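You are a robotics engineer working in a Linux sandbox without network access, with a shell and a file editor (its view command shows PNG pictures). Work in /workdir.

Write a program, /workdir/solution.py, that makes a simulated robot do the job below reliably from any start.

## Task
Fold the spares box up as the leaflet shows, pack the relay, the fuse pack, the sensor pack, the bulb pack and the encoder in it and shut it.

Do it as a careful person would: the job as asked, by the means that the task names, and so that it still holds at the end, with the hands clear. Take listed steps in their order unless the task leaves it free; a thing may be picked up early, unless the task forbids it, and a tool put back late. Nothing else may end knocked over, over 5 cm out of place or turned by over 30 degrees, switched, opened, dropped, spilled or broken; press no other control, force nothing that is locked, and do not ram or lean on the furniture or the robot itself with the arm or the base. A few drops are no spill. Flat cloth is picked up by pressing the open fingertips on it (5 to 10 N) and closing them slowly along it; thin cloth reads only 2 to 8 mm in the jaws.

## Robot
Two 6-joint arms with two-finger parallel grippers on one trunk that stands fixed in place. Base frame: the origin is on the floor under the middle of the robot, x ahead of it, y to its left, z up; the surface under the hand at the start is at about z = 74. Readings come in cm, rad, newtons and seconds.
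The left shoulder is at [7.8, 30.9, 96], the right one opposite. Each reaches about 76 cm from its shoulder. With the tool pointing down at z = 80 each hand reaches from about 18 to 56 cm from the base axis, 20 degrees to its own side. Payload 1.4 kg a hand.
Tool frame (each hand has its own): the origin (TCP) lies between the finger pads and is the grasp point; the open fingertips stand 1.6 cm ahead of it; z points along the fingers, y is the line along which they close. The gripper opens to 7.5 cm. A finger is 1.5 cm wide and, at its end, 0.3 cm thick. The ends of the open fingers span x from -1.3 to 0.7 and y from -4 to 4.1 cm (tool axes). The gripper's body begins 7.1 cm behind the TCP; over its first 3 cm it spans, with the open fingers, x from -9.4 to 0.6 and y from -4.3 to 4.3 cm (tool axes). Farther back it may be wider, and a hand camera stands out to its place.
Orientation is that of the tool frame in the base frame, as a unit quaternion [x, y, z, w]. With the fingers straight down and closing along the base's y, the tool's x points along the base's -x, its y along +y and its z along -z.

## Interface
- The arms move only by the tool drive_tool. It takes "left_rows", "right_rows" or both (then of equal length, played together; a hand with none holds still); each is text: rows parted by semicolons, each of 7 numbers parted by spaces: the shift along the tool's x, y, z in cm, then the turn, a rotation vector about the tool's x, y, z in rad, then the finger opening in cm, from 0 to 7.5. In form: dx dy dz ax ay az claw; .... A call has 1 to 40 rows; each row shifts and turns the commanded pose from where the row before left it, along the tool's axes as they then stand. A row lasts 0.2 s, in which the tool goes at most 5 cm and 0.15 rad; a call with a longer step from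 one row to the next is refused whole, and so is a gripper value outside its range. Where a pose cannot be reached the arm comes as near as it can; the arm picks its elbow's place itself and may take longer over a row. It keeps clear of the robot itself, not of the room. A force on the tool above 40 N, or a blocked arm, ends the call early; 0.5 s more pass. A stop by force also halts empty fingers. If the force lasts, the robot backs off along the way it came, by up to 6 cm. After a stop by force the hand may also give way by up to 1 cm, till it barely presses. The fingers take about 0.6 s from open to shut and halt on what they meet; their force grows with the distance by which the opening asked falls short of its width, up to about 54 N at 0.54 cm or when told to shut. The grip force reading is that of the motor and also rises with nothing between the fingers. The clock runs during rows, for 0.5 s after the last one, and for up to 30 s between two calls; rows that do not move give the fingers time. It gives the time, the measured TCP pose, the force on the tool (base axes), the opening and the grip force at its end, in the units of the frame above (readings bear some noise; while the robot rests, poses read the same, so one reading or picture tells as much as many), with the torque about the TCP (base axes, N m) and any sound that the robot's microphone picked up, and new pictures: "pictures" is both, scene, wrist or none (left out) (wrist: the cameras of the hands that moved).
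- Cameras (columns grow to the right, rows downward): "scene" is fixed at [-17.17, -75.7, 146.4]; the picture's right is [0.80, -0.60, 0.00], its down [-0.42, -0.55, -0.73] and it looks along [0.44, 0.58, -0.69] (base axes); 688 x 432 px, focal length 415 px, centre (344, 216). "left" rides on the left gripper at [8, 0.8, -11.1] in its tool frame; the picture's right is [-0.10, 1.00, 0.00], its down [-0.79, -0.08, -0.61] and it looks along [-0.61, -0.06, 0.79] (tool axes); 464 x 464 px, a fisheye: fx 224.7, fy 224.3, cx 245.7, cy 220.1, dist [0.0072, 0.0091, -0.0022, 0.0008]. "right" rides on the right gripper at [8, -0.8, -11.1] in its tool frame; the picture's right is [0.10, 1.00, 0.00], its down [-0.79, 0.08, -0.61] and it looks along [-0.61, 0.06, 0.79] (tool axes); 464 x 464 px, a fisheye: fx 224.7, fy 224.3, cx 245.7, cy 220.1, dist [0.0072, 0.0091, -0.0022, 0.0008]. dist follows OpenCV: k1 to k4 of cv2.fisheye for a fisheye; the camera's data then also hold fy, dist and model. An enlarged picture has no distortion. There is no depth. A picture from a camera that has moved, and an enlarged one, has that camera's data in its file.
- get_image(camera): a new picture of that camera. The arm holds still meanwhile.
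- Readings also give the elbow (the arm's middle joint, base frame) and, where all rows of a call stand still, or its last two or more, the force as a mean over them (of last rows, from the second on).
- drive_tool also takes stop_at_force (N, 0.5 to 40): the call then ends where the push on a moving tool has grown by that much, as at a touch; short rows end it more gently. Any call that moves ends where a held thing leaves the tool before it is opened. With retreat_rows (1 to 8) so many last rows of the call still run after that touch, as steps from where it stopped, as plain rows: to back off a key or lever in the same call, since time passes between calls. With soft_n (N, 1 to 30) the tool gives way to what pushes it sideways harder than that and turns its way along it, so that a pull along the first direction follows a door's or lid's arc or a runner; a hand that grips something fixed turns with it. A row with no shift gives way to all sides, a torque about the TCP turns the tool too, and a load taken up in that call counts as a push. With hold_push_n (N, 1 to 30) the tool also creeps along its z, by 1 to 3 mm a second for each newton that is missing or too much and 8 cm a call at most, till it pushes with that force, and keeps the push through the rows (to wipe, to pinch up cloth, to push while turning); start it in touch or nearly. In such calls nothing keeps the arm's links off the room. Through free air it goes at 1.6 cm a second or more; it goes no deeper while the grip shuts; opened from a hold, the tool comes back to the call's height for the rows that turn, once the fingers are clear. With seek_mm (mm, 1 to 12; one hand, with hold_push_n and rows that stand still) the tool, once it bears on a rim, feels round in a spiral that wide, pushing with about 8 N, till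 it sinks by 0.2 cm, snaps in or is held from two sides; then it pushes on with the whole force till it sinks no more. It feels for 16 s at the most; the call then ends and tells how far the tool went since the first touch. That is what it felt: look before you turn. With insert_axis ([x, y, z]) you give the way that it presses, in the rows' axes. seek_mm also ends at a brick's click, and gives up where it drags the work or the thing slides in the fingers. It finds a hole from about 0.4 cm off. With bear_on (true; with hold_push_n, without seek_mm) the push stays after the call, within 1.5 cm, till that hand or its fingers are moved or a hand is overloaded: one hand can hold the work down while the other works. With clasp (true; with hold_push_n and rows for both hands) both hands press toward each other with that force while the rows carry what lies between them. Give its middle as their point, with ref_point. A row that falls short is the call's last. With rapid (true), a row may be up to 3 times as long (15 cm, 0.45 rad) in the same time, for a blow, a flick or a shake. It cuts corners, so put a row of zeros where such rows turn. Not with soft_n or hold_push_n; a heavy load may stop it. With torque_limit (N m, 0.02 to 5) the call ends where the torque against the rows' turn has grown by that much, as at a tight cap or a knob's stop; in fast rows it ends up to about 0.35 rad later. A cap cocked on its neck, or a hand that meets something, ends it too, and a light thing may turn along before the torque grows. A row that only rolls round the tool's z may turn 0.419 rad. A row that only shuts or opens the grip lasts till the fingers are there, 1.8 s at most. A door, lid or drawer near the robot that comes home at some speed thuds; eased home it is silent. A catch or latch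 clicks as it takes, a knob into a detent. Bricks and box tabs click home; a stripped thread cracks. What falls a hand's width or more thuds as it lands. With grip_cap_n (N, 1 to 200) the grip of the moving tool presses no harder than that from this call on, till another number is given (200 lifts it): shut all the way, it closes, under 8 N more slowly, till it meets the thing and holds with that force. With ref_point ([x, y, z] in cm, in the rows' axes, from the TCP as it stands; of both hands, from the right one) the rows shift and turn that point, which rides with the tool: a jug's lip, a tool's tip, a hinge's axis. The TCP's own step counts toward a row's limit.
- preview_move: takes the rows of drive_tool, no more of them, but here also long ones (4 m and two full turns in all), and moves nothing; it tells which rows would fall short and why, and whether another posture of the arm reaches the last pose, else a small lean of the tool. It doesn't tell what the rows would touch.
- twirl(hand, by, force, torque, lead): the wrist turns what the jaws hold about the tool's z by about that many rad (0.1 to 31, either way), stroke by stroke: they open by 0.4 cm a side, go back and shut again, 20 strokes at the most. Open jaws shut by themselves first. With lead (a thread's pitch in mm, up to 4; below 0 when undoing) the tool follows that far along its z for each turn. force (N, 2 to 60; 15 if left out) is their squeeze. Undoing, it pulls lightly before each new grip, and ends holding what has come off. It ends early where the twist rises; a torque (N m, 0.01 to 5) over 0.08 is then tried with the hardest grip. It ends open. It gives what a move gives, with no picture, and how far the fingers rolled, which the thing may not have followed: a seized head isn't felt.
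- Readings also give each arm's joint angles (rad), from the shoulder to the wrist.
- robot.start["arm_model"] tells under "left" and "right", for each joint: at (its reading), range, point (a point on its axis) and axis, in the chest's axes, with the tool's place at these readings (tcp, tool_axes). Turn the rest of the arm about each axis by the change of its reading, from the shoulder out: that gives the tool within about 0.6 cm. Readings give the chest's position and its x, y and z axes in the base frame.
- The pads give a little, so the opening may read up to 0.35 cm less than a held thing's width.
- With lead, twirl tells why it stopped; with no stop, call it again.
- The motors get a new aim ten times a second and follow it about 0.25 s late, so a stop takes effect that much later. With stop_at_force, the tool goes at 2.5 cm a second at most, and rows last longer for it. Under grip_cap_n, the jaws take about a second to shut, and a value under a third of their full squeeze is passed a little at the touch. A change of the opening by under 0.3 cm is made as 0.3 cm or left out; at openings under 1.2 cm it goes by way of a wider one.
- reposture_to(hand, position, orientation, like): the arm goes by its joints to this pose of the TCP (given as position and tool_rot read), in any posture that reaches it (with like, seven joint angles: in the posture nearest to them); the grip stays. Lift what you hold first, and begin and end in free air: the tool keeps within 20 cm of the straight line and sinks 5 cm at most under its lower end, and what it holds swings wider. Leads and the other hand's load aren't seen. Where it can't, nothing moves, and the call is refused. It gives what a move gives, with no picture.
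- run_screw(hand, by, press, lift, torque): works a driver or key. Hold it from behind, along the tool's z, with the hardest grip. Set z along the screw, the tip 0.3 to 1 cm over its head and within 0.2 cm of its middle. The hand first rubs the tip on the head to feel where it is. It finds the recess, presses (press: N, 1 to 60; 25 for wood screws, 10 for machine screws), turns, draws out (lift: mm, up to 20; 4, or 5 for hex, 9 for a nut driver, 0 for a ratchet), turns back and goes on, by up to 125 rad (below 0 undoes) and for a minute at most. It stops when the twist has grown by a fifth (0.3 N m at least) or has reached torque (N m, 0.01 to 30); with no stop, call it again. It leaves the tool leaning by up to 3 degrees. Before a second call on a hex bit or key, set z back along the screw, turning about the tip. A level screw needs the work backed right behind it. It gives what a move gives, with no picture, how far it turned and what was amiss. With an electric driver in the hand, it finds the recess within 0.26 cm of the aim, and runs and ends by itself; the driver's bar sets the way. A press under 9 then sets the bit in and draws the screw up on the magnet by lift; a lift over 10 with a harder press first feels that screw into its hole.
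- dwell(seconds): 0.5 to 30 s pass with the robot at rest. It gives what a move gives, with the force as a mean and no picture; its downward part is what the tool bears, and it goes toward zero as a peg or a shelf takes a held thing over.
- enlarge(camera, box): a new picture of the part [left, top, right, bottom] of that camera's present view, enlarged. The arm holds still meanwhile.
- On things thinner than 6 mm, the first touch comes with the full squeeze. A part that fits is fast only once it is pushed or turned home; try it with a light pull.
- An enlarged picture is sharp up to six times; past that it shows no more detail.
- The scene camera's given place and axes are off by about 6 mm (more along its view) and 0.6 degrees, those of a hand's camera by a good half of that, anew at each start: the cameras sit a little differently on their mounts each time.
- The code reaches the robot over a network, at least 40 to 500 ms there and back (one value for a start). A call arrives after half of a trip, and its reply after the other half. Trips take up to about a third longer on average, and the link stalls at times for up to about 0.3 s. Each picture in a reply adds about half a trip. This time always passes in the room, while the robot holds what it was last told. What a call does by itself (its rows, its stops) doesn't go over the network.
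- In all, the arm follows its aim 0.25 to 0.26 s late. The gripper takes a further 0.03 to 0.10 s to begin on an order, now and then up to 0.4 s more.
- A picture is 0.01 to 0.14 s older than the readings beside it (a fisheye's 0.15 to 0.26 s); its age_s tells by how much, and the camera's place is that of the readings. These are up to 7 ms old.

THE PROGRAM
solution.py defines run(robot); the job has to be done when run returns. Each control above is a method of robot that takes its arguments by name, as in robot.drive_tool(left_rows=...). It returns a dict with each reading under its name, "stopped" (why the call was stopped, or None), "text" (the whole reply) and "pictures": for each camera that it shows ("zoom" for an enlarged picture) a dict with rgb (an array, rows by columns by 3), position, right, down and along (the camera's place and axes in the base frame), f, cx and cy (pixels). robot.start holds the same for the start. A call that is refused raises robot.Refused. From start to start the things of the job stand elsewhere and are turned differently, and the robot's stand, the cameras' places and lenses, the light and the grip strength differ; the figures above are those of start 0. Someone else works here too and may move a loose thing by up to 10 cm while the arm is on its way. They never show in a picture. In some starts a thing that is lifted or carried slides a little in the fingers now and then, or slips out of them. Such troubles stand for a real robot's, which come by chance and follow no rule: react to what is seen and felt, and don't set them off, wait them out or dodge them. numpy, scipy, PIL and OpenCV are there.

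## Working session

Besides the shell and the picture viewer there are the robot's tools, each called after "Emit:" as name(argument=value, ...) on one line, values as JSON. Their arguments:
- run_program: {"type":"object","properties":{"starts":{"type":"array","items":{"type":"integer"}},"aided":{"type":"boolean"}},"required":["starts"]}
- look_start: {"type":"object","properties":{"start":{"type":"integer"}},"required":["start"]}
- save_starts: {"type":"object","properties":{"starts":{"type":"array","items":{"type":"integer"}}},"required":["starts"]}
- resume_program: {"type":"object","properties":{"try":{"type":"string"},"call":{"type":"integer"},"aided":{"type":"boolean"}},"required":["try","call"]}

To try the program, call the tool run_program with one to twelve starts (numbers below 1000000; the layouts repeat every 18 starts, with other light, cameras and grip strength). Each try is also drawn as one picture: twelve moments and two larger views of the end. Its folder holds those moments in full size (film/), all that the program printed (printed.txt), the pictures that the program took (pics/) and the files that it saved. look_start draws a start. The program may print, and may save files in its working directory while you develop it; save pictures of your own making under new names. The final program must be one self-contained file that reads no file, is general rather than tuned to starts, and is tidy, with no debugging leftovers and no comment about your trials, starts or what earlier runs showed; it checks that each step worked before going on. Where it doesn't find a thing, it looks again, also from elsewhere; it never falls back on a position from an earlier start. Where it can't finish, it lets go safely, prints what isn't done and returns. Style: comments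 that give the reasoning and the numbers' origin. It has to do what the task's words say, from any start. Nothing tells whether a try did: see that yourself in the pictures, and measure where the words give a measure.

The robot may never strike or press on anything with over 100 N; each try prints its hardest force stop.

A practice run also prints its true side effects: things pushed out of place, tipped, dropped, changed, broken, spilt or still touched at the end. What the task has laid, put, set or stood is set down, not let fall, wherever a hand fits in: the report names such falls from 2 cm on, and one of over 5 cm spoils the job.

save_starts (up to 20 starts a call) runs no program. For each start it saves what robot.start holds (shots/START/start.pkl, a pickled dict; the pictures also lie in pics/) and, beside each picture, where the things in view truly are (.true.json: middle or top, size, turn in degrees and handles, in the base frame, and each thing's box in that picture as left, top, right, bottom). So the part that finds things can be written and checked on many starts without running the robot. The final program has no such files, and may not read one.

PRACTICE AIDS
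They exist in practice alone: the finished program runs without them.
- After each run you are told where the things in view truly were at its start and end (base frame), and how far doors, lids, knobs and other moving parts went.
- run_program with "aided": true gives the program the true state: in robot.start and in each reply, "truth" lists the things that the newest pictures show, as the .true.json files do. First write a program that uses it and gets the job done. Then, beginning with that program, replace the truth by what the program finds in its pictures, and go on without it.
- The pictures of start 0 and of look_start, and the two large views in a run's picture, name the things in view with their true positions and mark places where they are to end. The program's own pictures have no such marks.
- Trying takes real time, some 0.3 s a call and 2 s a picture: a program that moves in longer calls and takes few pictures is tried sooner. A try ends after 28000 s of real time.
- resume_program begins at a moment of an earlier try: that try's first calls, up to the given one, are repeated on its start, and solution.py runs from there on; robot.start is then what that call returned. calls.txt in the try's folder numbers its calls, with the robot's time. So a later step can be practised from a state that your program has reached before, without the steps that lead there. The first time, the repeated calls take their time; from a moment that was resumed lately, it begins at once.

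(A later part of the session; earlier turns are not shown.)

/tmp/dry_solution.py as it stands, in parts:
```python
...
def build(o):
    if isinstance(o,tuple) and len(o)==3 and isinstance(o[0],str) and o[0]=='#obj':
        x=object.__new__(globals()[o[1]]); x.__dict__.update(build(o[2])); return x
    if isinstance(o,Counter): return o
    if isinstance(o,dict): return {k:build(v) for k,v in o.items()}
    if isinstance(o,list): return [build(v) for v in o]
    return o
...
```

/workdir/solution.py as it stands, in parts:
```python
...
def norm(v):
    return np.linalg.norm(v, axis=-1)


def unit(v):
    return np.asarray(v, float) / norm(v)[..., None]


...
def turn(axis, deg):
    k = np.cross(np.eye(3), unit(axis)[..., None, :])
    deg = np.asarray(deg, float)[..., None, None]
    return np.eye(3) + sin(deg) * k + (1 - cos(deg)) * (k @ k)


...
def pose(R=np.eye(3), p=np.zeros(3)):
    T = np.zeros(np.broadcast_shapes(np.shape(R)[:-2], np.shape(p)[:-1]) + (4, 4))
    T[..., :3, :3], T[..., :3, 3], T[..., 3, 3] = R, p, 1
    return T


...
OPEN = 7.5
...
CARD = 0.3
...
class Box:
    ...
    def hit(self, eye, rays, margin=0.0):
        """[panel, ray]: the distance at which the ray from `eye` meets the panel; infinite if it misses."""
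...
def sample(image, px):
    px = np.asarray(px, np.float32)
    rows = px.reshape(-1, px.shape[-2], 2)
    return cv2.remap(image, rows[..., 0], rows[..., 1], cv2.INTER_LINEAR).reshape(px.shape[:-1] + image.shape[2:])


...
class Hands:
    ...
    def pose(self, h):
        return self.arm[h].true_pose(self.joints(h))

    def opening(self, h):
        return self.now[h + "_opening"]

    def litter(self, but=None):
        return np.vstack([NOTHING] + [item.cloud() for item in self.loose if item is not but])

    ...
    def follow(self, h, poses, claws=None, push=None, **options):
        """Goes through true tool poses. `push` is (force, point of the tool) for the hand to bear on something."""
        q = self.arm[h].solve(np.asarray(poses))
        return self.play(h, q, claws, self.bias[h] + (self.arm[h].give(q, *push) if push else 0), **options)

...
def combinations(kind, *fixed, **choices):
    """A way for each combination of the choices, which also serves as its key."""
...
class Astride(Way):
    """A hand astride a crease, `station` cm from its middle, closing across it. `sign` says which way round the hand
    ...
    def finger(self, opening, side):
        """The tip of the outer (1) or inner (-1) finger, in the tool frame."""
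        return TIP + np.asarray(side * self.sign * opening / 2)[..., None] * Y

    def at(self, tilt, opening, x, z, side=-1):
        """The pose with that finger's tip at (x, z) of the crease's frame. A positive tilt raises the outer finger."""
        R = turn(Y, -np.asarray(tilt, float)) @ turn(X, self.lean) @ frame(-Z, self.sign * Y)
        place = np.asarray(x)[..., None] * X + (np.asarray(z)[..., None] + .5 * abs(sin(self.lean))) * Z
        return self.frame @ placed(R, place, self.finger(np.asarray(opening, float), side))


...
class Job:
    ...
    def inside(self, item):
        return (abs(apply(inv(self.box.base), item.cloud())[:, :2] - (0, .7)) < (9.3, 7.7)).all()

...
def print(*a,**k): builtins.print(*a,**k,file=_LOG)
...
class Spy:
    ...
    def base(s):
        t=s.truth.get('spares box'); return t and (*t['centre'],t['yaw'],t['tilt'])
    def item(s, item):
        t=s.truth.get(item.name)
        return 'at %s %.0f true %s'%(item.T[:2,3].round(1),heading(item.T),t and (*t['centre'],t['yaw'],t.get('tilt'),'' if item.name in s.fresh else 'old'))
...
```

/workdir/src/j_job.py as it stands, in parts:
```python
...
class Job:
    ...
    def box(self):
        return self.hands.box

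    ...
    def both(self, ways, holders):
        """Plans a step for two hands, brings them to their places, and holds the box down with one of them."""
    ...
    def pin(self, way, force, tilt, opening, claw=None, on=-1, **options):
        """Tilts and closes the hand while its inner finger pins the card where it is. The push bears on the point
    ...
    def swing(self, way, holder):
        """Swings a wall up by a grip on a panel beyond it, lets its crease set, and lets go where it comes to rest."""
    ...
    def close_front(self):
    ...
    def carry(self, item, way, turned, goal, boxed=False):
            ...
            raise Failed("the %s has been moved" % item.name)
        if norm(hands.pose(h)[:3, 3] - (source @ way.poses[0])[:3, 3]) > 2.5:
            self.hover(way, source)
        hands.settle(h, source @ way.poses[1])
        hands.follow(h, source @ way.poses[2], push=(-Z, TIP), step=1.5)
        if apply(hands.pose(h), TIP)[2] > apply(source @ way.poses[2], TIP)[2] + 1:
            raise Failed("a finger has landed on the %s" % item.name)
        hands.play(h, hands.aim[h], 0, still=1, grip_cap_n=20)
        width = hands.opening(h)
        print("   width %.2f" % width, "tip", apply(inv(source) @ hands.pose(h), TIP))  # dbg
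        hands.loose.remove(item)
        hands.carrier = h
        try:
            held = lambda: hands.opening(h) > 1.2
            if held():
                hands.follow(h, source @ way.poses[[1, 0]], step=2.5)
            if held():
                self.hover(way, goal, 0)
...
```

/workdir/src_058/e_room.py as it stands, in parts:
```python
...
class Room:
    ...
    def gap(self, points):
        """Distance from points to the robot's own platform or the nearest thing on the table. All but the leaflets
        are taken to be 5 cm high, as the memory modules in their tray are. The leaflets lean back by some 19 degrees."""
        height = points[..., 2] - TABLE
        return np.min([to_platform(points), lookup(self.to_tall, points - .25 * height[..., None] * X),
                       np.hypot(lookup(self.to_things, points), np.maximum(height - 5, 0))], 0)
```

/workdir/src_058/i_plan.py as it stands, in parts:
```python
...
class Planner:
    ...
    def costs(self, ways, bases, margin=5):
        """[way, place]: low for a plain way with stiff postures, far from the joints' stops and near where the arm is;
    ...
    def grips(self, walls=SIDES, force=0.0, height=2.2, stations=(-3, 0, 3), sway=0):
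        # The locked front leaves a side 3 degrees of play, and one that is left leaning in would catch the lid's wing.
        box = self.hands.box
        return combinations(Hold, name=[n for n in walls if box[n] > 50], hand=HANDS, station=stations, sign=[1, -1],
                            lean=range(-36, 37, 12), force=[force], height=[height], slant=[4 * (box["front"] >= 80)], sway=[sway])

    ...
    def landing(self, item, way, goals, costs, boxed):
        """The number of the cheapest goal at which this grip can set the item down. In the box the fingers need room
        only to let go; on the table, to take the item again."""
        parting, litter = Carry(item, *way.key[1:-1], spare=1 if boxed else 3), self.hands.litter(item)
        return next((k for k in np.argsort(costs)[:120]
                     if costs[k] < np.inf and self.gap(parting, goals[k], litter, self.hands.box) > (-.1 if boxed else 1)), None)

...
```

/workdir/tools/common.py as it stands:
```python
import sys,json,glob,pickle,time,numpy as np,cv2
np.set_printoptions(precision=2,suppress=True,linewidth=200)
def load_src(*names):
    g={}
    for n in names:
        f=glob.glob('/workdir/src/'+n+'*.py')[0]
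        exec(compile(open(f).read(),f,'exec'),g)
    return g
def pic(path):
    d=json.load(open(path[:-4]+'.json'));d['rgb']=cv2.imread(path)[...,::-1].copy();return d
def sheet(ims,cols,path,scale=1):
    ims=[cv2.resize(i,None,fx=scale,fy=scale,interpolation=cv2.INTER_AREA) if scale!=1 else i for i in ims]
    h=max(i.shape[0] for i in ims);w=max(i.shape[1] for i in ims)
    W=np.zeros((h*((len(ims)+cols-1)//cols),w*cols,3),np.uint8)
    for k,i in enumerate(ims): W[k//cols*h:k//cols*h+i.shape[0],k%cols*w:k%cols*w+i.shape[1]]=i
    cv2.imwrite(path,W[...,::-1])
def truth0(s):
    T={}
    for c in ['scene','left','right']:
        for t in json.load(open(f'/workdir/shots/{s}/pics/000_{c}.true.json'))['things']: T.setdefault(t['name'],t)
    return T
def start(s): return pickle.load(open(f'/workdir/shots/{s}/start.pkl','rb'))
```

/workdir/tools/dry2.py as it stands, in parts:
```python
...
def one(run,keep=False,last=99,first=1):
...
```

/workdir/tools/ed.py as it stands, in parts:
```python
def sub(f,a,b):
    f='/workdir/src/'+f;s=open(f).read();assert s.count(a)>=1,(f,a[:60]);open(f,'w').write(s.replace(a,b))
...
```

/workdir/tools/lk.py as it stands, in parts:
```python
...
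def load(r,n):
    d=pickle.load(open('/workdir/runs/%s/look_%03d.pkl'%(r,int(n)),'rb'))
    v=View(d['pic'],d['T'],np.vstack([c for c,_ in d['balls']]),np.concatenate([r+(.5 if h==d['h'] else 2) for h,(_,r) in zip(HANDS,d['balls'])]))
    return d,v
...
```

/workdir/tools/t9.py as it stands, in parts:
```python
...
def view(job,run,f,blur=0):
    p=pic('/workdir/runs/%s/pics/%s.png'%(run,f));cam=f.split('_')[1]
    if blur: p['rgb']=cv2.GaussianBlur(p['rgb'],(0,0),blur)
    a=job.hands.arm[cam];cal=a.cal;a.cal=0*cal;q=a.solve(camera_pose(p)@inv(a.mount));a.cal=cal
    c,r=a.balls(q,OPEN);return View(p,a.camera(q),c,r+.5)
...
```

```bash
cd /workdir; cat > final.py <<'EOF'
"""builds solution.py without the development lines"""
import glob,ast
doc='''"""Folds the spares box from its flat blank, packs the five items in it and shuts it.

The leaflet's order is kept: the sides go up, their four ears are turned in, the front wall is raised and rolled over
the front ears till its tabs click, the lid's wings and flap are folded up, and last the lid is shut with them inside.
The items go in before that last step.

The program keeps a model of the box, made of its place and the angle of each crease, and corrects it from a hand's
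picture before and after each move. A step counts as done only when a picture shows it so; else it is tried again in
another way. For each move, the planner picks a hand, a grip and a lean that the soft arms can manage, and where there
is none, the box is first drawn to a better place on the table.
"""
'''
s=doc+''.join(l for f in sorted(glob.glob('src/*.py')) for l in open(f) if not l.rstrip().endswith('# dbg'))
ast.parse(s);open('solution.py','w').write(s)
EOF
python3 final.py; wc solution.py; grep -n "dbg\|\.tell\|robot\.item\|truth\|open(" solution.py; python3 -m pyflakes solution.py 2>&1 | head; grep -n "print(" solution.py; grep -n -i "trial\|earlier run\|start [0-9]\|practice" solution.py; awk 'length>150' solution.py | wc -l
cat > /tmp/unused.py <<'EOF'
import ast,collections
t=ast.parse(open('/workdir/solution.py').read())
for f in ast.walk(t):
    if isinstance(f,ast.FunctionDef):
        st={n.id for n in ast.walk(f) if isinstance(n,ast.Name) and isinstance(n.ctx,ast.Store)}|{a.arg for a in f.args.args}
        ld={n.id for n in ast.walk(f) if isinstance(n,ast.Name) and isinstance(n.ctx,ast.Load)}
        if st-ld-{'_','self'}: print(f.name,f.lineno,st-ld-{'_','self'})
names=collections.Counter()
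for n in ast.walk(t):
    if isinstance(n,ast.Name) and isinstance(n.ctx,ast.Load): names[n.id]+=1
    if isinstance(n,ast.Attribute) and isinstance(n.ctx,ast.Load): names[n.attr]+=1
for n in ast.walk(t):
    if isinstance(n,(ast.FunctionDef,ast.ClassDef)) and not names[n.name] and not n.name.startswith('__'): print('unused def',n.name)
    if isinstance(n,ast.Attribute) and isinstance(n.ctx,ast.Store) and not names[n.attr]: print('unused attr',n.attr,n.lineno)
    if isinstance(n,ast.Name) and isinstance(n.ctx,ast.Store) and not names[n.id] and n.id!='_': print('unused',n.id,n.lineno)
EOF
python3 /tmp/unused.py
```

```text
  2345  18648 141316 solution.py
python3.13: No module named pyflakes
935:                print("The hands may not be clear: %s." % failure)
1615:                print("Trying again, since %s." % failure)
2342:        print("Not done: %s; %s." % (", ".join(name for name, _ in steps), failure))
2344:        print("Not sure: the front wall's tabs were not both heard to click home.")
9
carry 2083 {'width'}
unused def run
```

```bash
cd /workdir/tools; export OMP_NUM_THREADS=1 OPENBLAS_NUM_THREADS=1; cat > /tmp/c.py <<'EOF'
import sys;sys.path.insert(0,'/workdir/tools')
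import dry2,pickle,glob,traceback
G,job=dry2.one('058_start15',keep=True,last=1)
c=pickle.load(open(glob.glob('/workdir/runs/058_start15/ck_*_s3.pkl')[0],'rb'))
old=G.build(c[6]);H=job.hands
H.box=old.hands.box;H.loose=old.hands.loose
print(H.box.angles)
hook=job.hook
def h2(way,force,last):
    r=hook(way,force,last);print('hook',way.key,last);return r
job.hook=h2
try: job.close_front();print('ok',H.box.angles)
except Exception: traceback.print_exc()
EOF
timeout 200 python3 /tmp/c.py; cut -c1-160 /tmp/dry/058_start15/log.txt | grep -v "goal " | tail -20
```

```text
[ 0.   -0.   -0.   -0.    0.    0.    0.   77.57 82.43 90.41 -0.   -0.   34.88 79.02 90.15  0.   -0.  ]
hook ('Fold', 'left side', 1, 42, 'right', -1, 0) 95
ok [ 0.   90.   90.   90.    0.    0.    0.   90.   90.   90.41 -0.   -0.   90.   90.   90.15  0.   -0.  ]
relay [17.56 -9.77] [18.0, -9.4, 75.1]
fuse pack [32.97 -3.69] [32.8, -2.8, 74.9]
sensor pack [42.09 -1.07] [42.1, 0.5, 75.1]
bulb pack [21.08  5.41] [20.8, 6.1, 75.0]
encoder [32.12  3.19] [32.0, 4.5, 75.2]
box [ 29.61 -27.43] 151.28815368441664
('Fold', 'left side', 1, 42, 'right', -1, 0) None cost 1.9
('Fold', 'top', 1, 33, 'left', 1, -15) None cost 3.9
('Hoist', 2, 'left', 1, -15) ('Hold', 'left side', 'right', 3, -1, 12, 18.0, 2.2, np.int64(0), 11) cost 2.3
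('Roll', -2, -50, 'left', 1, -30) ('Hold', 'left side', 'right', 3, -1, 36, 18.0, 2.2, np.int64(0), 11) cost 4.4
straighten ('Hold', 'right side', 'left', -3, -1, 0, 0.0, 2.2, np.int64(0), 0)
straighten ('Hold', 'left side', 'right', 3, -1, 0, 0.0, 2.2, np.int64(0), 0)
('Roll', 2, -50, 'left', 1, -30) ('Hold', 'left side', 'right', 3, -1, 12, 18.0, 2.2, np.int64(0), 11) cost 2.7
('Hold', 'front', 2, 18.0, 'right', 1, 0) None cost 0.9
('Seat', 'right', 4, 1, 0) None cost 1.1
```

```bash
cd /workdir; awk 'length>150 && !/# dbg$/ {print FILENAME":"FNR": "$0}' src/*.py
```

```text
src/e_room.py:109:             blue += valid * (warm < np.interp(light, [30, 70, 85, 105], [-.08, -.105, -.11, -.08])) * (warm > -.24) * (abs(sample(v.green, px)) < .04) * (1 if v.lens else .6)
src/i_plan.py:208:         good = [k for k in np.argsort(best)[:600] if self.landing(item, grips[costs[:, k].argmin()], goals[[k]], best[[k]], False) == 0] if grips else []
src/j_job.py:97:                 if norm(item.T[:3, 3] - before[:3, 3]) < 2 or np.isfinite(self.box.hit(view.T[:3, 3], unit(item.T[None, :3, 3] - view.T[:3, 3]))).any():
src/j_job.py:178:             if any(np.isinf(self.planner.costs([w], self.box.base[None], 0)) or self.planner.gap(w, self.box.base, hands.litter()) < -.8 for w in ways):
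src/j_job.py:297:             if not (self.pin(way, force, way.level, touch + .1, still=1) or self.pin(way, force, way.level, touch, touch - 1, still=3, grip_cap_n=12)):
src/j_job.py:342:             away = [*way.at([tilt, tilt, tilt, tilt / 2], OPEN, -way.inset, [.15, 1.5, 3, 7]), way.poses[-1] if hooks else way.at(-2, OPEN, -way.inset, 7)]
src/j_job.py:627:         poses = pose(turn(Z, [[90], [-90]]), [(x, y, CARD / 2) for x in (-5, 0, 5) for y in (item.size[0] / 2 - 5.7, 6.9 - item.size[0] / 2)]).reshape(-1, 4, 4)
src/j_job.py:680:             self.swing(*self.both(lambda: combinations(Raise, self.box, name=["flap", "right wing", "left wing"], station=[-2, 0, 2], **Astride.CHOICES),
src/j_job.py:714:             hands.follow(h, base @ way.path[np.searchsorted(way.angles, lid)], OPEN, (-down * Z - forward * base[:3, 1], way.finger(OPEN, 1)), step=1, still=1)
```

```bash
cd /workdir/tools; export OMP_NUM_THREADS=1 OPENBLAS_NUM_THREADS=1; cat > /tmp/e5.py <<'EOF'
import sys; sys.path.insert(0,'/workdir/tools')
from ed import *
J='j_job.py'
sub('e_room.py','''            blue += valid * (warm < np.interp(light, [30, 70, 85, 105], [-.08, -.105, -.11, -.08])) * (warm > -.24) * (abs(sample(v.green, px)) < .04) * (1 if v.lens else .6)
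''','''            cold = (-.24 < warm) & (warm < np.interp(light, [30, 70, 85, 105], [-.08, -.105, -.11, -.08]))
            blue += valid * cold * (abs(sample(v.green, px)) < .04) * (1 if v.lens else .6)
''')
sub('i_plan.py','''        good = [k for k in np.argsort(best)[:600] if self.landing(item, grips[costs[:, k].argmin()], goals[[k]], best[[k]], False) == 0] if grips else []
''','''        good = [k for k in np.argsort(best)[:600]
                if grips and self.landing(item, grips[costs[:, k].argmin()], goals[[k]], best[[k]], False) == 0]
''')
sub(J,'''                if norm(item.T[:3, 3] - before[:3, 3]) < 2 or np.isfinite(self.box.hit(view.T[:3, 3], unit(item.T[None, :3, 3] - view.T[:3, 3]))).any():
''','''                hidden = np.isfinite(self.box.hit(view.T[:3, 3], unit(item.T[None, :3, 3] - view.T[:3, 3]))).any()
                if hidden or norm(item.T[:3, 3] - before[:3, 3]) < 2:
''')
sub(J,'''            if any(np.isinf(self.planner.costs([w], self.box.base[None], 0)) or self.planner.gap(w, self.box.base, hands.litter()) < -.8 for w in ways):
''','''            if any(np.isinf(self.planner.costs([w], self.box.base[None], 0)) or self.planner.gap(w, self.box.base, hands.litter()) < -.8
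                   for w in ways):
''')
sub(J,'''            if not (self.pin(way, force, way.level, touch + .1, still=1) or self.pin(way, force, way.level, touch, touch - 1, still=3, grip_cap_n=12)):
''','''            if not (self.pin(way, force, way.level, touch + .1, still=1) or
                    self.pin(way, force, way.level, touch, touch - 1, still=3, grip_cap_n=12)):
''')
sub(J,'''            away = [*way.at([tilt, tilt, tilt, tilt / 2], OPEN, -way.inset, [.15, 1.5, 3, 7]), way.poses[-1] if hooks else way.at(-2, OPEN, -way.inset, 7)]
            hands.follow(h, self.box.base @ away, OPEN)
''','''            away = way.at([tilt, tilt, tilt, tilt / 2], OPEN, -way.inset, [.15, 1.5, 3, 7])
            hands.follow(h, self.box.base @ [*away, way.poses[-1] if hooks else way.at(-2, OPEN, -way.inset, 7)], OPEN)
''')
sub(J,'''        poses = pose(turn(Z, [[90], [-90]]), [(x, y, CARD / 2) for x in (-5, 0, 5) for y in (item.size[0] / 2 - 5.7, 6.9 - item.size[0] / 2)]).reshape(-1, 4, 4)
''','''        places = [(x, y, CARD / 2) for x in (-5, 0, 5) for y in (item.size[0] / 2 - 5.7, 6.9 - item.size[0] / 2)]
        poses = pose(turn(Z, [[90], [-90]]), places).reshape(-1, 4, 4)
''')
sub(J,'''            self.swing(*self.both(lambda: combinations(Raise, self.box, name=["flap", "right wing", "left wing"], station=[-2, 0, 2], **Astride.CHOICES),
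                                  lambda: self.planner.grips(force=16.0, height=2.9, stations=(-4, -2))))
''','''            ways = lambda: combinations(Raise, self.box, name=["flap", "right wing", "left wing"], station=[-2, 0, 2], **Astride.CHOICES)
            self.swing(*self.both(ways, lambda: self.planner.grips(force=16.0, height=2.9, stations=(-4, -2))))
''')
sub(J,'''            hands.follow(h, base @ way.path[np.searchsorted(way.angles, lid)], OPEN, (-down * Z - forward * base[:3, 1], way.finger(OPEN, 1)), step=1, still=1)
''','''            push = (-down * Z - forward * base[:3, 1], way.finger(OPEN, 1))
            hands.follow(h, base @ way.path[np.searchsorted(way.angles, lid)], OPEN, push, step=1, still=1)
''')
sub(J,'''        width = hands.opening(h)
        print("   width %.2f" % width,''','''        print("   width %.2f" % hands.opening(h),''')
EOF
python3 /tmp/e5.py; cd /workdir; python3 final.py; python3 /tmp/unused.py; cp -r src src_059; cp solution.py /workdir/old/final_059.py; cd tools; PYTHONPATH=.:$PYTHONPATH timeout 400 python3 dry.py 054_start24 054_start30; python3 - <<'EOF'
import numpy as np
goals=np.zeros((5,4,4));print(goals[[]].shape)
EOF
cd /workdir; python3 -c "
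import solution; print('import ok')"
```

```text
unused def run
054_start24 ok t=1186 maxcpu 14 draws 5 carries 6 rakes 0 fails 0 room 0
054_start30 ok t=1238 maxcpu 9 draws 6 carries 8 rakes 0 fails 0 room 0
(0, 4, 4)
import ok
```

Emit:
run_program(starts=[100,101,102,103,104,105,106,107,108,109,110,111], aided=false)

```text
start 100: the program ran to its end; ended at 1606 s after 729 calls; force stops 1, the hardest at 40 N; side effects: none; picture: runs/059_start100/film.png
truly, at the start (base frame, cm): spares box middle [49.5, -7.0, 74.1], turned 172.0 degrees; relay middle [29.2, 10.0, 75.1], turned 120.0 degrees; spares box inside top [49.5, -7.2, 74.3], turned 172.0 degrees; fuse pack middle [39.1, 20.5, 74.9], turned -155.0 degrees; sensor pack middle [31.1, 2.4, 75.1], turned -98.0 degrees; bulb pack middle [22.6, 20.7, 75.0], turned -130.0 degrees; encoder middle [55.8, 18.1, 75.2], turned -101.0 degrees; spares box right back ear middle [36.1, -15.8, 74.1], turned to 0.0 degrees (shut 90.0, open 0.0); processor middle [41.1, 28.2, 76.0], turned -90.0 degrees; spares box right side middle [37.5, -5.4, 74.1], turned to 0.0 degrees (shut 90.0, open 0.0); processor fan middle [30.1, 31.0, 74.7], turned -90.0 degrees; coin cell middle [47.1, 28.2, 76.0], turned -90.0 degrees; spares box right lid wing middle [35.7, -26.3, 74.1], turned to 0.0 degrees (shut 90.0, open 0.0); spares box right front ear middle [39.0, 5.3, 74.1], turned to -0.0 degrees (shut 90.0, open 0.0); spares box back wall middle [48.1, -17.5, 74.1], turned to -0.0 degrees (shut 90.0, open 0.0); purple licence dongle middle [52.8, 28.2, 76.9], turned -90.0 degrees
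truly, at the end (base frame, cm): spares box middle [41.3, -2.6, 74.1], turned -168.0 degrees; relay middle [37.3, -9.0, 75.4], turned 104.0 degrees; spares box inside top [41.3, -2.8, 74.3], turned -168.0 degrees; fuse pack middle [35.2, 0.4, 75.2], turned -78.0 degrees; sensor pack middle [40.5, -0.6, 75.4], turned -78.0 degrees; bulb pack middle [46.9, -6.2, 75.3], turned -77.0 degrees; encoder middle [45.0, 2.2, 75.5], turned -149.0 degrees; heat sink middle [30.1, 42.0, 75.5], turned -90.0 degrees; processor fan middle [30.1, 31.0, 74.7], turned -90.0 degrees; processor middle [41.1, 28.2, 76.0], turned -90.0 degrees; blue graphics card middle [52.4, 39.2, 77.7], turned -180.0 degrees; parts holder middle [46.6, 36.0, 75.3], turned -90.0 degrees; coin cell middle [47.1, 28.2, 76.0], turned -90.0 degrees; purple licence dongle middle [52.8, 28.2, 76.9], turned -90.0 degrees; test plate middle [41.6, 62.5, 75.5], turned -90.0 degrees
truly, parts that move: spares box right back ear turns from 90 (shut) to 0 (open) degrees: 0 at the start, -0.5 to 140.5 on the way, 89.4 at the end; spares box right side turns from 90 (shut) to 0 (open) degrees: 0 at the start, 0 to 134.4 on the way, 89.6 at the end; spares box right lid wing turns from 90 (shut) to 0 (open) degrees: 0 at the start, 0 to 146 on the way, 87.7 at the end; spares box right front ear turns from 90 (shut) to 0 (open) degrees: -0 at the start, -0.5 to 153.6 on the way, 89.6 at the end; spares box back wall turns from 90 (shut) to 0 (open) degrees: -0 at the start, -1.7 to 87.3 on the way, 87.3 at the end; spares box lid turns from 90 (shut) to 0 (open) degrees: 0 at the start, -0.8 to 91.9 on the way, 91.9 at the end; spares box front wall turns from 90 (shut) to 0 (open) degrees: -0 at the start, -0.2 to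 90.7 on the way, 89.5 at the end; spares box lid flap turns from 90 (shut) to 0 (open) degrees: 0 at the start, 0 to 126.7 on the way, 87.6 at the end
Trying again, since the flap does not stay up.

start 101: the program ran to its end; ended at 1677 s after 749 calls; force stops 3, the hardest at 40 N; side effects: none; picture: runs/059_start101/film.png
truly, at the start (base frame, cm): spares box middle [44.3, -16.5, 74.1], turned -178.0 degrees; relay middle [35.6, 18.9, 75.1], turned -123.0 degrees; spares box inside top [44.3, -16.7, 74.3], turned -178.0 degrees; fuse pack middle [35.2, 8.0, 74.9], turned 112.0 degrees; sensor pack middle [48.7, 11.9, 75.1], turned 52.0 degrees; bulb pack middle [68.8, 7.7, 75.0], turned -130.0 degrees; encoder middle [59.1, 11.5, 75.2], turned -174.0 degrees; processor fan middle [40.1, 26.0, 74.7], turned -90.0 degrees; spares box right side middle [32.2, -17.0, 74.1], turned to 0.0 degrees (shut 90.0, open 0.0); spares box right front ear middle [31.8, -6.3, 74.1], turned to -0.0 degrees (shut 90.0, open 0.0); processor middle [51.1, 23.2, 76.0], turned -90.0 degrees; heat sink middle [40.1, 37.0, 75.5], turned -90.0 degrees; spares box front wall middle [43.8, -5.9, 74.1], turned to -0.0 degrees (shut 90.0, open 0.0); red memory module middle [50.4, 34.2, 76.4], turned -90.0 degrees; spares box wall top middle [43.7, -3.2, 74.1], turned to -0.0 degrees (shut 90.0, open 0.0); spares box right back ear middle [32.7, -27.5, 74.1], turned to 0.0 degrees (shut 90.0, open 0.0)
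truly, at the end (base frame, cm): spares box middle [40.4, -7.1, 74.1], turned -166.0 degrees; relay middle [44.1, -1.5, 75.4], turned 104.0 degrees; spares box inside top [40.5, -7.2, 74.3], turned -166.0 degrees; fuse pack middle [39.4, -3.9, 75.2], turned 103.0 degrees; sensor pack middle [35.0, -6.0, 75.4], turned -77.0 degrees; bulb pack middle [41.2, -11.2, 75.3], turned -76.0 degrees; encoder middle [36.4, -12.5, 75.5], turned 110.0 degrees; heat sink middle [40.1, 37.0, 75.5], turned -90.0 degrees; red memory module middle [50.4, 34.2, 76.4], turned -90.0 degrees; processor fan middle [40.1, 26.0, 74.7], turned -90.0 degrees; red memory module middle [54.4, 34.2, 76.4], turned -90.0 degrees; test plate middle [51.6, 57.5, 75.5], turned -90.0 degrees; processor middle [51.1, 23.2, 76.0], turned -90.0 degrees; yellow power module middle [58.4, 34.2, 76.6], turned 0.0 degrees; parts holder middle [56.6, 31.0, 75.3], turned -90.0 degrees; blue graphics card middle [62.4, 34.2, 77.7], turned 180.0 degrees
truly, parts that move: spares box right side turns from 90 (shut) to 0 (open) degrees: 0 at the start, 0 to 141.3 on the way, 89.5 at the end; spares box right front ear turns from 90 (shut) to 0 (open) degrees: -0 at the start, -14.1 to 168.4 on the way, 89.6 at the end; spares box front wall turns from 90 (shut) to 0 (open) degrees: -0 at the start, -0.2 to 90.8 on the way, 89.4 at the end; spares box wall top turns from 90 (shut) to 0 (open) degrees: -0 at the start, -0 to 97.2 on the way, 83.2 at the end; spares box right back ear turns from 90 (shut) to 0 (open) degrees: 0 at the start, -14.1 to 151.1 on the way, 91.6 at the end; spares box inner wall turns from 90 (shut) to 0 (open) degrees: 0 at the start, 0 to 110.5 on the way, 95.9 at the end; spares box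 back wall turns from 90 (shut) to 0 (open) degrees: -0 at the start, -1.7 to 49.2 on the way, 19.2 at the end; spares box left side turns from 90 (shut) to 0 (open) degrees: 0 at the start, 0 to 139.8 on the way, 88.9 at the end
Trying again, since the right side does not stay up.
Trying again, since the right hand was stopped at the left back ear.

start 102: the program ran to its end; ended at 1781 s after 760 calls; force stops 4, the hardest at 40 N; side effects: none; picture: runs/059_start102/film.png
truly, at the start (base frame, cm): spares box middle [45.9, -13.4, 74.1], turned -152.0 degrees; relay middle [31.7, 14.6, 75.1], turned 59.0 degrees; spares box inside top [46.0, -13.5, 74.3], turned -152.0 degrees; fuse pack middle [55.7, 9.4, 74.9], turned 108.0 degrees; sensor pack middle [39.1, 16.7, 75.1], turned -53.0 degrees; bulb pack middle [48.6, 12.1, 75.0], turned 65.0 degrees; encoder middle [64.6, 7.3, 75.2], turned 46.0 degrees; spares box right front ear middle [30.2, -9.5, 74.1], turned to -0.0 degrees (shut 90.0, open 0.0); spares box right side middle [35.2, -19.0, 74.1], turned to 0.0 degrees (shut 90.0, open 0.0); spares box front wall middle [40.9, -4.0, 74.1], turned to -0.0 degrees (shut 90.0, open 0.0); spares box wall top middle [39.6, -1.6, 74.1], turned to -0.0 degrees (shut 90.0, open 0.0); spares box inner wall middle [38.4, 0.8, 74.1], turned to 0.0 degrees (shut 90.0, open 0.0); processor fan middle [40.1, 26.0, 74.7], turned -90.0 degrees; spares box right back ear middle [40.2, -28.3, 74.1], turned to 0.0 degrees (shut 90.0, open 0.0); spares box left front ear middle [51.5, 1.8, 74.1], turned to -0.0 degrees (shut 90.0, open 0.0); spares box back wall middle [50.8, -22.7, 74.1], turned to -0.0 degrees (shut 90.0, open 0.0)
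truly, at the end (base frame, cm): spares box middle [42.1, -8.5, 74.1], turned 162.0 degrees; relay middle [40.0, -13.9, 75.4], turned 71.0 degrees; spares box inside top [42.1, -8.6, 74.3], turned 162.0 degrees; fuse pack middle [42.7, -5.1, 75.2], turned 71.0 degrees; sensor pack middle [37.8, -4.7, 75.4], turned -106.0 degrees; bulb pack middle [35.8, -10.9, 75.3], turned 72.0 degrees; encoder middle [47.2, -6.9, 75.5], turned -26.0 degrees; heat sink middle [40.1, 37.0, 75.5], turned -90.0 degrees; red memory module middle [50.4, 34.2, 76.4], turned -90.0 degrees; processor fan middle [40.1, 26.0, 74.7], turned -90.0 degrees; red memory module middle [54.4, 34.2, 76.4], turned -90.0 degrees; test plate middle [51.6, 57.5, 75.5], turned -90.0 degrees; processor middle [51.1, 23.2, 76.0], turned -90.0 degrees; yellow power module middle [58.4, 34.2, 76.6], turned 0.0 degrees; parts holder middle [56.6, 31.0, 75.3], turned -90.0 degrees; blue graphics card middle [62.4, 34.2, 77.7], turned -180.0 degrees
truly, parts that move: spares box right front ear turns from 90 (shut) to 0 (open) degrees: -0 at the start, -21.5 to 154.9 on the way, 89.6 at the end; spares box right side turns from 90 (shut) to 0 (open) degrees: 0 at the start, 0 to 143.8 on the way, 89.5 at the end; spares box front wall turns from 90 (shut) to 0 (open) degrees: -0 at the start, -0.4 to 90.6 on the way, 89.4 at the end; spares box wall top turns from 90 (shut) to 0 (open) degrees: -0 at the start, -0 to 98.5 on the way, 84.6 at the end; spares box inner wall turns from 90 (shut) to 0 (open) degrees: 0 at the start, 0 to 106 on the way, 94.5 at the end; spares box right back ear turns from 90 (shut) to 0 (open) degrees: 0 at the start, -21.5 to 159.2 on the way, 89.4 at the end; spares box left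 front ear turns from 90 (shut) to 0 (open) degrees: -0 at the start, -18.4 to 144.2 on the way, 89.6 at the end; spares box back wall turns from 90 (shut) to 0 (open) degrees: -0 at the start, -2.5 to 87.3 on the way, 87.3 at the end
Trying again, since the right side does not stay up.
Trying again, since the right side does not stay up.
Trying again, since the right wing does not stay up.

start 103: the program ran to its end; ended at 1345 s after 691 calls; force stops 0; side effects: none; picture: runs/059_start103/film.png
truly, at the start (base frame, cm): spares box middle [49.1, -21.6, 74.1], turned 160.0 degrees; relay middle [38.6, 15.0, 75.1], turned 178.0 degrees; spares box inside top [49.0, -21.8, 74.3], turned 160.0 degrees; fuse pack middle [35.0, 2.1, 74.9], turned -111.0 degrees; sensor pack middle [51.5, 8.0, 75.1], turned 10.0 degrees; bulb pack middle [67.1, -4.0, 75.0], turned 165.0 degrees; encoder middle [61.8, 8.0, 75.2], turned -76.0 degrees; spares box right back ear middle [34.2, -27.5, 74.1], turned to 0.0 degrees (shut 90.0, open 0.0); spares box right side middle [37.7, -17.6, 74.1], turned to 0.0 degrees (shut 90.0, open 0.0); processor fan middle [40.1, 21.0, 74.7], turned -90.0 degrees; spares box back wall middle [45.6, -31.6, 74.1], turned to -0.0 degrees (shut 90.0, open 0.0); spares box right lid wing middle [31.7, -37.6, 74.1], turned to 0.0 degrees (shut 90.0, open 0.0); spares box right front ear middle [41.3, -7.4, 74.1], turned to -0.0 degrees (shut 90.0, open 0.0); processor middle [51.1, 18.2, 76.0], turned -90.0 degrees; spares box lid middle [42.2, -41.0, 74.1], turned to 0.0 degrees (shut 90.0, open 0.0); heat sink middle [40.1, 32.0, 75.5], turned -90.0 degrees
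truly, at the end (base frame, cm): spares box middle [36.3, -14.9, 74.1], turned -148.0 degrees; relay middle [38.6, 15.0, 75.1], turned 178.0 degrees; fuse pack middle [32.3, 32.2, 74.9], turned -1.0 degrees; bulb pack middle [67.1, -4.0, 75.0], turned 165.0 degrees; encoder middle [61.8, 8.0, 75.2], turned -76.0 degrees; heat sink middle [40.1, 32.0, 75.5], turned -90.0 degrees; spares box right lid wing middle [37.9, -38.6, 74.2], turned to 0.3 degrees (shut 90.0, open 0.0); processor fan middle [40.1, 21.0, 74.7], turned -90.0 degrees; test plate middle [51.6, 52.5, 75.5], turned -90.0 degrees; spares box right back ear middle [34.3, -25.8, 76.9], turned to 81.3 degrees (shut 90.0, open 0.0); spares box right side middle [27.8, -20.2, 76.5], turned to 81.1 degrees (shut 90.0, open 0.0); spares box lid middle [47.1, -32.5, 74.2], turned to -0.1 degrees (shut 90.0, open 0.0); parts holder middle [56.6, 26.0, 75.3], turned -90.0 degrees; spares box lid flap middle [52.1, -40.7, 74.2], turned to 0.1 degrees (shut 90.0, open 0.0); spares box back wall middle [41.8, -24.0, 74.2], turned to 0.1 degrees (shut 90.0, open 0.0)
truly, parts that move: spares box right back ear turns from 90 (shut) to 0 (open) degrees: 0 at the start, -2.9 to 157.6 on the way, 81.3 at the end; spares box right side turns from 90 (shut) to 0 (open) degrees: 0 at the start, 0 to 135.9 on the way, 81.1 at the end; spares box back wall turns from 90 (shut) to 0 (open) degrees: -0 at the start, -1.2 to 1.4 on the way, 0.1 at the end; spares box right lid wing turns from 90 (shut) to 0 (open) degrees: 0 at the start, 0 to 0.3 on the way, 0.3 at the end; spares box right front ear turns from 90 (shut) to 0 (open) degrees: -0 at the start, -2.9 to 167.8 on the way, 92.8 at the end; spares box lid turns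 from 90 (shut) to 0 (open) degrees: 0 at the start, -0.3 to 0.2 on the way, -0.1 at the end; spares box front wall turns from 90 (shut) to 0 (open) degrees: -0 at the start, -0.2 to 91.5 on the way, 52.7 at the end; spares box wall top turns from 90 (shut) to 0 (open) degrees: -0 at the start, -0 to 113.6 on the way, 65.6 at the end
Trying again, since the inner wall does not go down.
Trying again, since the inner wall does not go down.
Trying again, since the inner wall does not go down.
Trying again, since the inner wall does not go down.
Trying again, since the inner wall does not go down.
Trying again, since the inner wall does not go down.
Trying again, since the left hand was stopped at the front.
Not done: raising the front wall and locking it over the ears, folding the lid's wings and flap up, raising the lid, packing the items, shutting the lid; the left hand was stopped at the front.

start 104: the program ran to its end; ended at 2320 s after 1116 calls; force stops 3, the hardest at 40 N; side effects: none; picture: runs/059_start104/film.png
truly, at the start (base frame, cm): spares box middle [30.5, -26.2, 74.1], turned -179.0 degrees; relay middle [23.4, 3.8, 75.1], turned 63.0 degrees; spares box inside top [30.5, -26.3, 74.3], turned -179.0 degrees; fuse pack middle [39.7, -3.5, 74.9], turned 27.0 degrees; sensor pack middle [41.5, 4.8, 75.1], turned -90.0 degrees; bulb pack middle [47.6, -4.7, 75.0], turned 79.0 degrees; encoder middle [56.5, -11.5, 75.2], turned -170.0 degrees; processor fan middle [30.1, 16.0, 74.7], turned -90.0 degrees; processor middle [41.1, 13.2, 76.0], turned -90.0 degrees; spares box front wall middle [30.2, -15.6, 74.1], turned to -0.0 degrees (shut 90.0, open 0.0); spares box back wall middle [30.7, -36.8, 74.1], turned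 to -0.0 degrees (shut 90.0, open 0.0); spares box left side middle [42.5, -25.9, 74.1], turned to 0.0 degrees (shut 90.0, open 0.0); spares box right side middle [18.4, -26.4, 74.1], turned to -0.0 degrees (shut 90.0, open 0.0); spares box inner wall middle [30.1, -10.2, 74.1], turned to 0.0 degrees (shut 90.0, open 0.0); spares box wall top middle [30.2, -12.9, 74.1], turned to -0.0 degrees (shut 90.0, open 0.0); spares box left front ear middle [42.3, -15.2, 74.1], turned to -0.0 degrees (shut 90.0, open 0.0)
truly, at the end (base frame, cm): spares box middle [43.1, 4.8, 74.1], turned -175.0 degrees; relay middle [43.2, 5.8, 75.4], turned 95.0 degrees; spares box inside top [43.1, 4.7, 74.3], turned -175.0 degrees; fuse pack middle [38.2, 3.4, 75.2], turned -85.0 degrees; sensor pack middle [43.1, 0.2, 75.4], turned -86.0 degrees; bulb pack middle [38.1, 8.6, 75.3], turned 94.0 degrees; encoder middle [48.4, 3.4, 75.5], turned 162.0 degrees; test plate middle [41.6, 47.5, 75.5], turned -90.0 degrees; heat sink middle [30.1, 27.0, 75.5], turned -90.0 degrees; red memory module middle [41.8, 27.3, 76.4], turned -85.0 degrees; red memory module middle [45.7, 27.6, 76.4], turned -85.0 degrees; yellow power module middle [49.7, 27.9, 76.6], turned 5.0 degrees; blue graphics card middle [53.7, 28.2, 77.7], turned -175.0 degrees; parts holder middle [48.2, 24.6, 75.3], turned -85.0 degrees; processor fan middle [30.2, 16.4, 74.7], turned -95.0 degrees; processor middle [43.4, 16.2, 76.0], turned -85.0 degrees
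truly, parts that move: spares box front wall turns from 90 (shut) to 0 (open) degrees: -0 at the start, -0.6 to 91.1 on the way, 89.4 at the end; spares box back wall turns from 90 (shut) to 0 (open) degrees: -0 at the start, -0.9 to 69.3 on the way, 67.4 at the end; spares box left side turns from 90 (shut) to 0 (open) degrees: 0 at the start, 0 to 137 on the way, 89.3 at the end; spares box right side turns from 90 (shut) to 0 (open) degrees: -0 at the start, -0 to 136.8 on the way, 88.8 at the end; spares box inner wall turns from 90 (shut) to 0 (open) degrees: 0 at the start, 0 to 108 on the way, 94.7 at the end; spares box wall top turns from 90 (shut) to 0 (open) degrees: -0 at the start, -0 to 97.7 on the way, 84.4 at the end; spares box left front ear turns from 90 (shut) to 0 (open) degrees: -0 at the start, -5.2 to 147.8 on the way, 89.6 at the end; spares box right front ear turns from 90 (shut) to 0 (open) degrees: -0 at the start, -4.7 to 153.1 on the way, 89.9 at the end
Trying again, since the box or an item has been moved.
Trying again, since the left wing does not stay up.
Trying again, since the lid does not stay shut.
Trying again, since the lid does not go down.
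Trying again, since the lid does not go down.
Trying again, since the lid does not go down.
Trying again, since the lid does not go down.
Not done: shutting the lid; the lid does not go down.

start 105: the program ran to its end; ended at 1960 s after 963 calls; force stops 0; side effects: none; picture: runs/059_start105/film.png
truly, at the start (base frame, cm): spares box middle [30.9, -26.5, 74.1], turned 154.0 degrees; relay middle [18.0, -9.4, 75.1], turned -74.0 degrees; spares box inside top [30.8, -26.7, 74.3], turned 154.0 degrees; fuse pack middle [32.8, -2.8, 74.9], turned -31.0 degrees; sensor pack middle [42.1, 0.5, 75.1], turned 68.0 degrees; bulb pack middle [20.8, 6.1, 75.0], turned -78.0 degrees; encoder middle [32.0, 4.5, 75.2], turned -89.0 degrees; spares box right front ear middle [24.8, -11.6, 74.1], turned to -0.0 degrees (shut 90.0, open 0.0); processor middle [36.1, 13.2, 76.0], turned -90.0 degrees; processor fan middle [25.1, 16.0, 74.7], turned -90.0 degrees; spares box inner wall middle [37.9, -12.2, 74.1], turned to -0.0 degrees (shut 90.0, open 0.0); spares box wall top middle [36.7, -14.6, 74.1], turned to -0.0 degrees (shut 90.0, open 0.0); spares box front wall middle [35.5, -17.0, 74.1], turned to -0.0 degrees (shut 90.0, open 0.0); coin cell middle [42.1, 13.2, 76.0], turned -90.0 degrees; spares box left side middle [41.7, -31.8, 74.1], turned to 0.0 degrees (shut 90.0, open 0.0); spares box left front ear middle [46.4, -22.2, 74.1], turned to -0.0 degrees (shut 90.0, open 0.0)
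truly, at the end (base frame, cm): spares box middle [38.1, 3.1, 74.1], turned 173.0 degrees; relay middle [33.6, 7.4, 75.4], turned -100.0 degrees; spares box inside top [38.1, 2.9, 74.3], turned 173.0 degrees; fuse pack middle [36.4, -1.4, 75.2], turned -95.0 degrees; sensor pack middle [31.4, 2.2, 75.4], turned 82.0 degrees; bulb pack middle [38.4, 6.3, 75.3], turned -96.0 degrees; encoder middle [41.2, -1.2, 75.5], turned -137.0 degrees; heat sink middle [25.1, 27.0, 75.5], turned -90.0 degrees; spares box lid flap middle [35.6, -16.9, 89.2], turned to 74.5 degrees (shut 90.0, open 0.0); blue graphics card middle [47.5, 25.8, 77.7], turned 178.0 degrees; parts holder middle [41.6, 22.9, 75.3], turned -92.0 degrees; processor middle [35.8, 15.2, 76.0], turned -92.0 degrees; processor fan middle [25.1, 16.0, 74.7], turned -90.0 degrees; leaflet middle [66.0, 47.5, 87.3], turned -90.0 degrees; motherboard middle [36.6, 74.0, 78.1], turned -90.0 degrees; spares box lid middle [36.0, -13.9, 81.3], turned to 46.2 degrees (shut 90.0, open 0.0)
truly, parts that move: spares box right front ear turns from 90 (shut) to 0 (open) degrees: -0 at the start, -9.7 to 158.1 on the way, 89.6 at the end; spares box inner wall turns from 90 (shut) to 0 (open) degrees: -0 at the start, -8.8 to 110.1 on the way, 97.3 at the end; spares box wall top turns from 90 (shut) to 0 (open) degrees: -0 at the start, -0 to 95.6 on the way, 81.7 at the end; spares box front wall turns from 90 (shut) to 0 (open) degrees: -0 at the start, -0.2 to 91.6 on the way, 89.5 at the end; spares box left side turns from 90 (shut) to 0 (open) degrees: 0 at the start, 0 to 137.8 on the way, 88.7 at the end; spares box left front ear turns from 90 (shut) to 0 (open) degrees: -0 at the start, -6.8 to 156 on the way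, 89.6 at the end; spares box back wall turns from 90 (shut) to 0 (open) degrees: -0 at the start, -1.3 to 41.4 on the way, 9.9 at the end; spares box right side turns from 90 (shut) to 0 (open) degrees: 0 at the start, 0 to 139.2 on the way, 88.7 at the end
Trying again, since the right front ear does not stay in.
Trying again, since the front wall springs open.
Trying again, since the right hand did not get to the work (out of reach).
Trying again, since the right hand did not get to the work (out of reach).
Trying again, since the right hand did not get to the work (out of reach).
Trying again, since the right hand did not get to the work (out of reach).
Trying again, since the right hand did not get to the work (out of reach).
Trying again, since the right hand did not get to the work (out of reach).
Trying again, since the right hand did not get to the work (out of reach).
Trying again, since the right hand did not get to the work (out of reach).
Trying again, since the right hand did not get to the work (out of reach).
Trying again, since the lid's wings do not go in.
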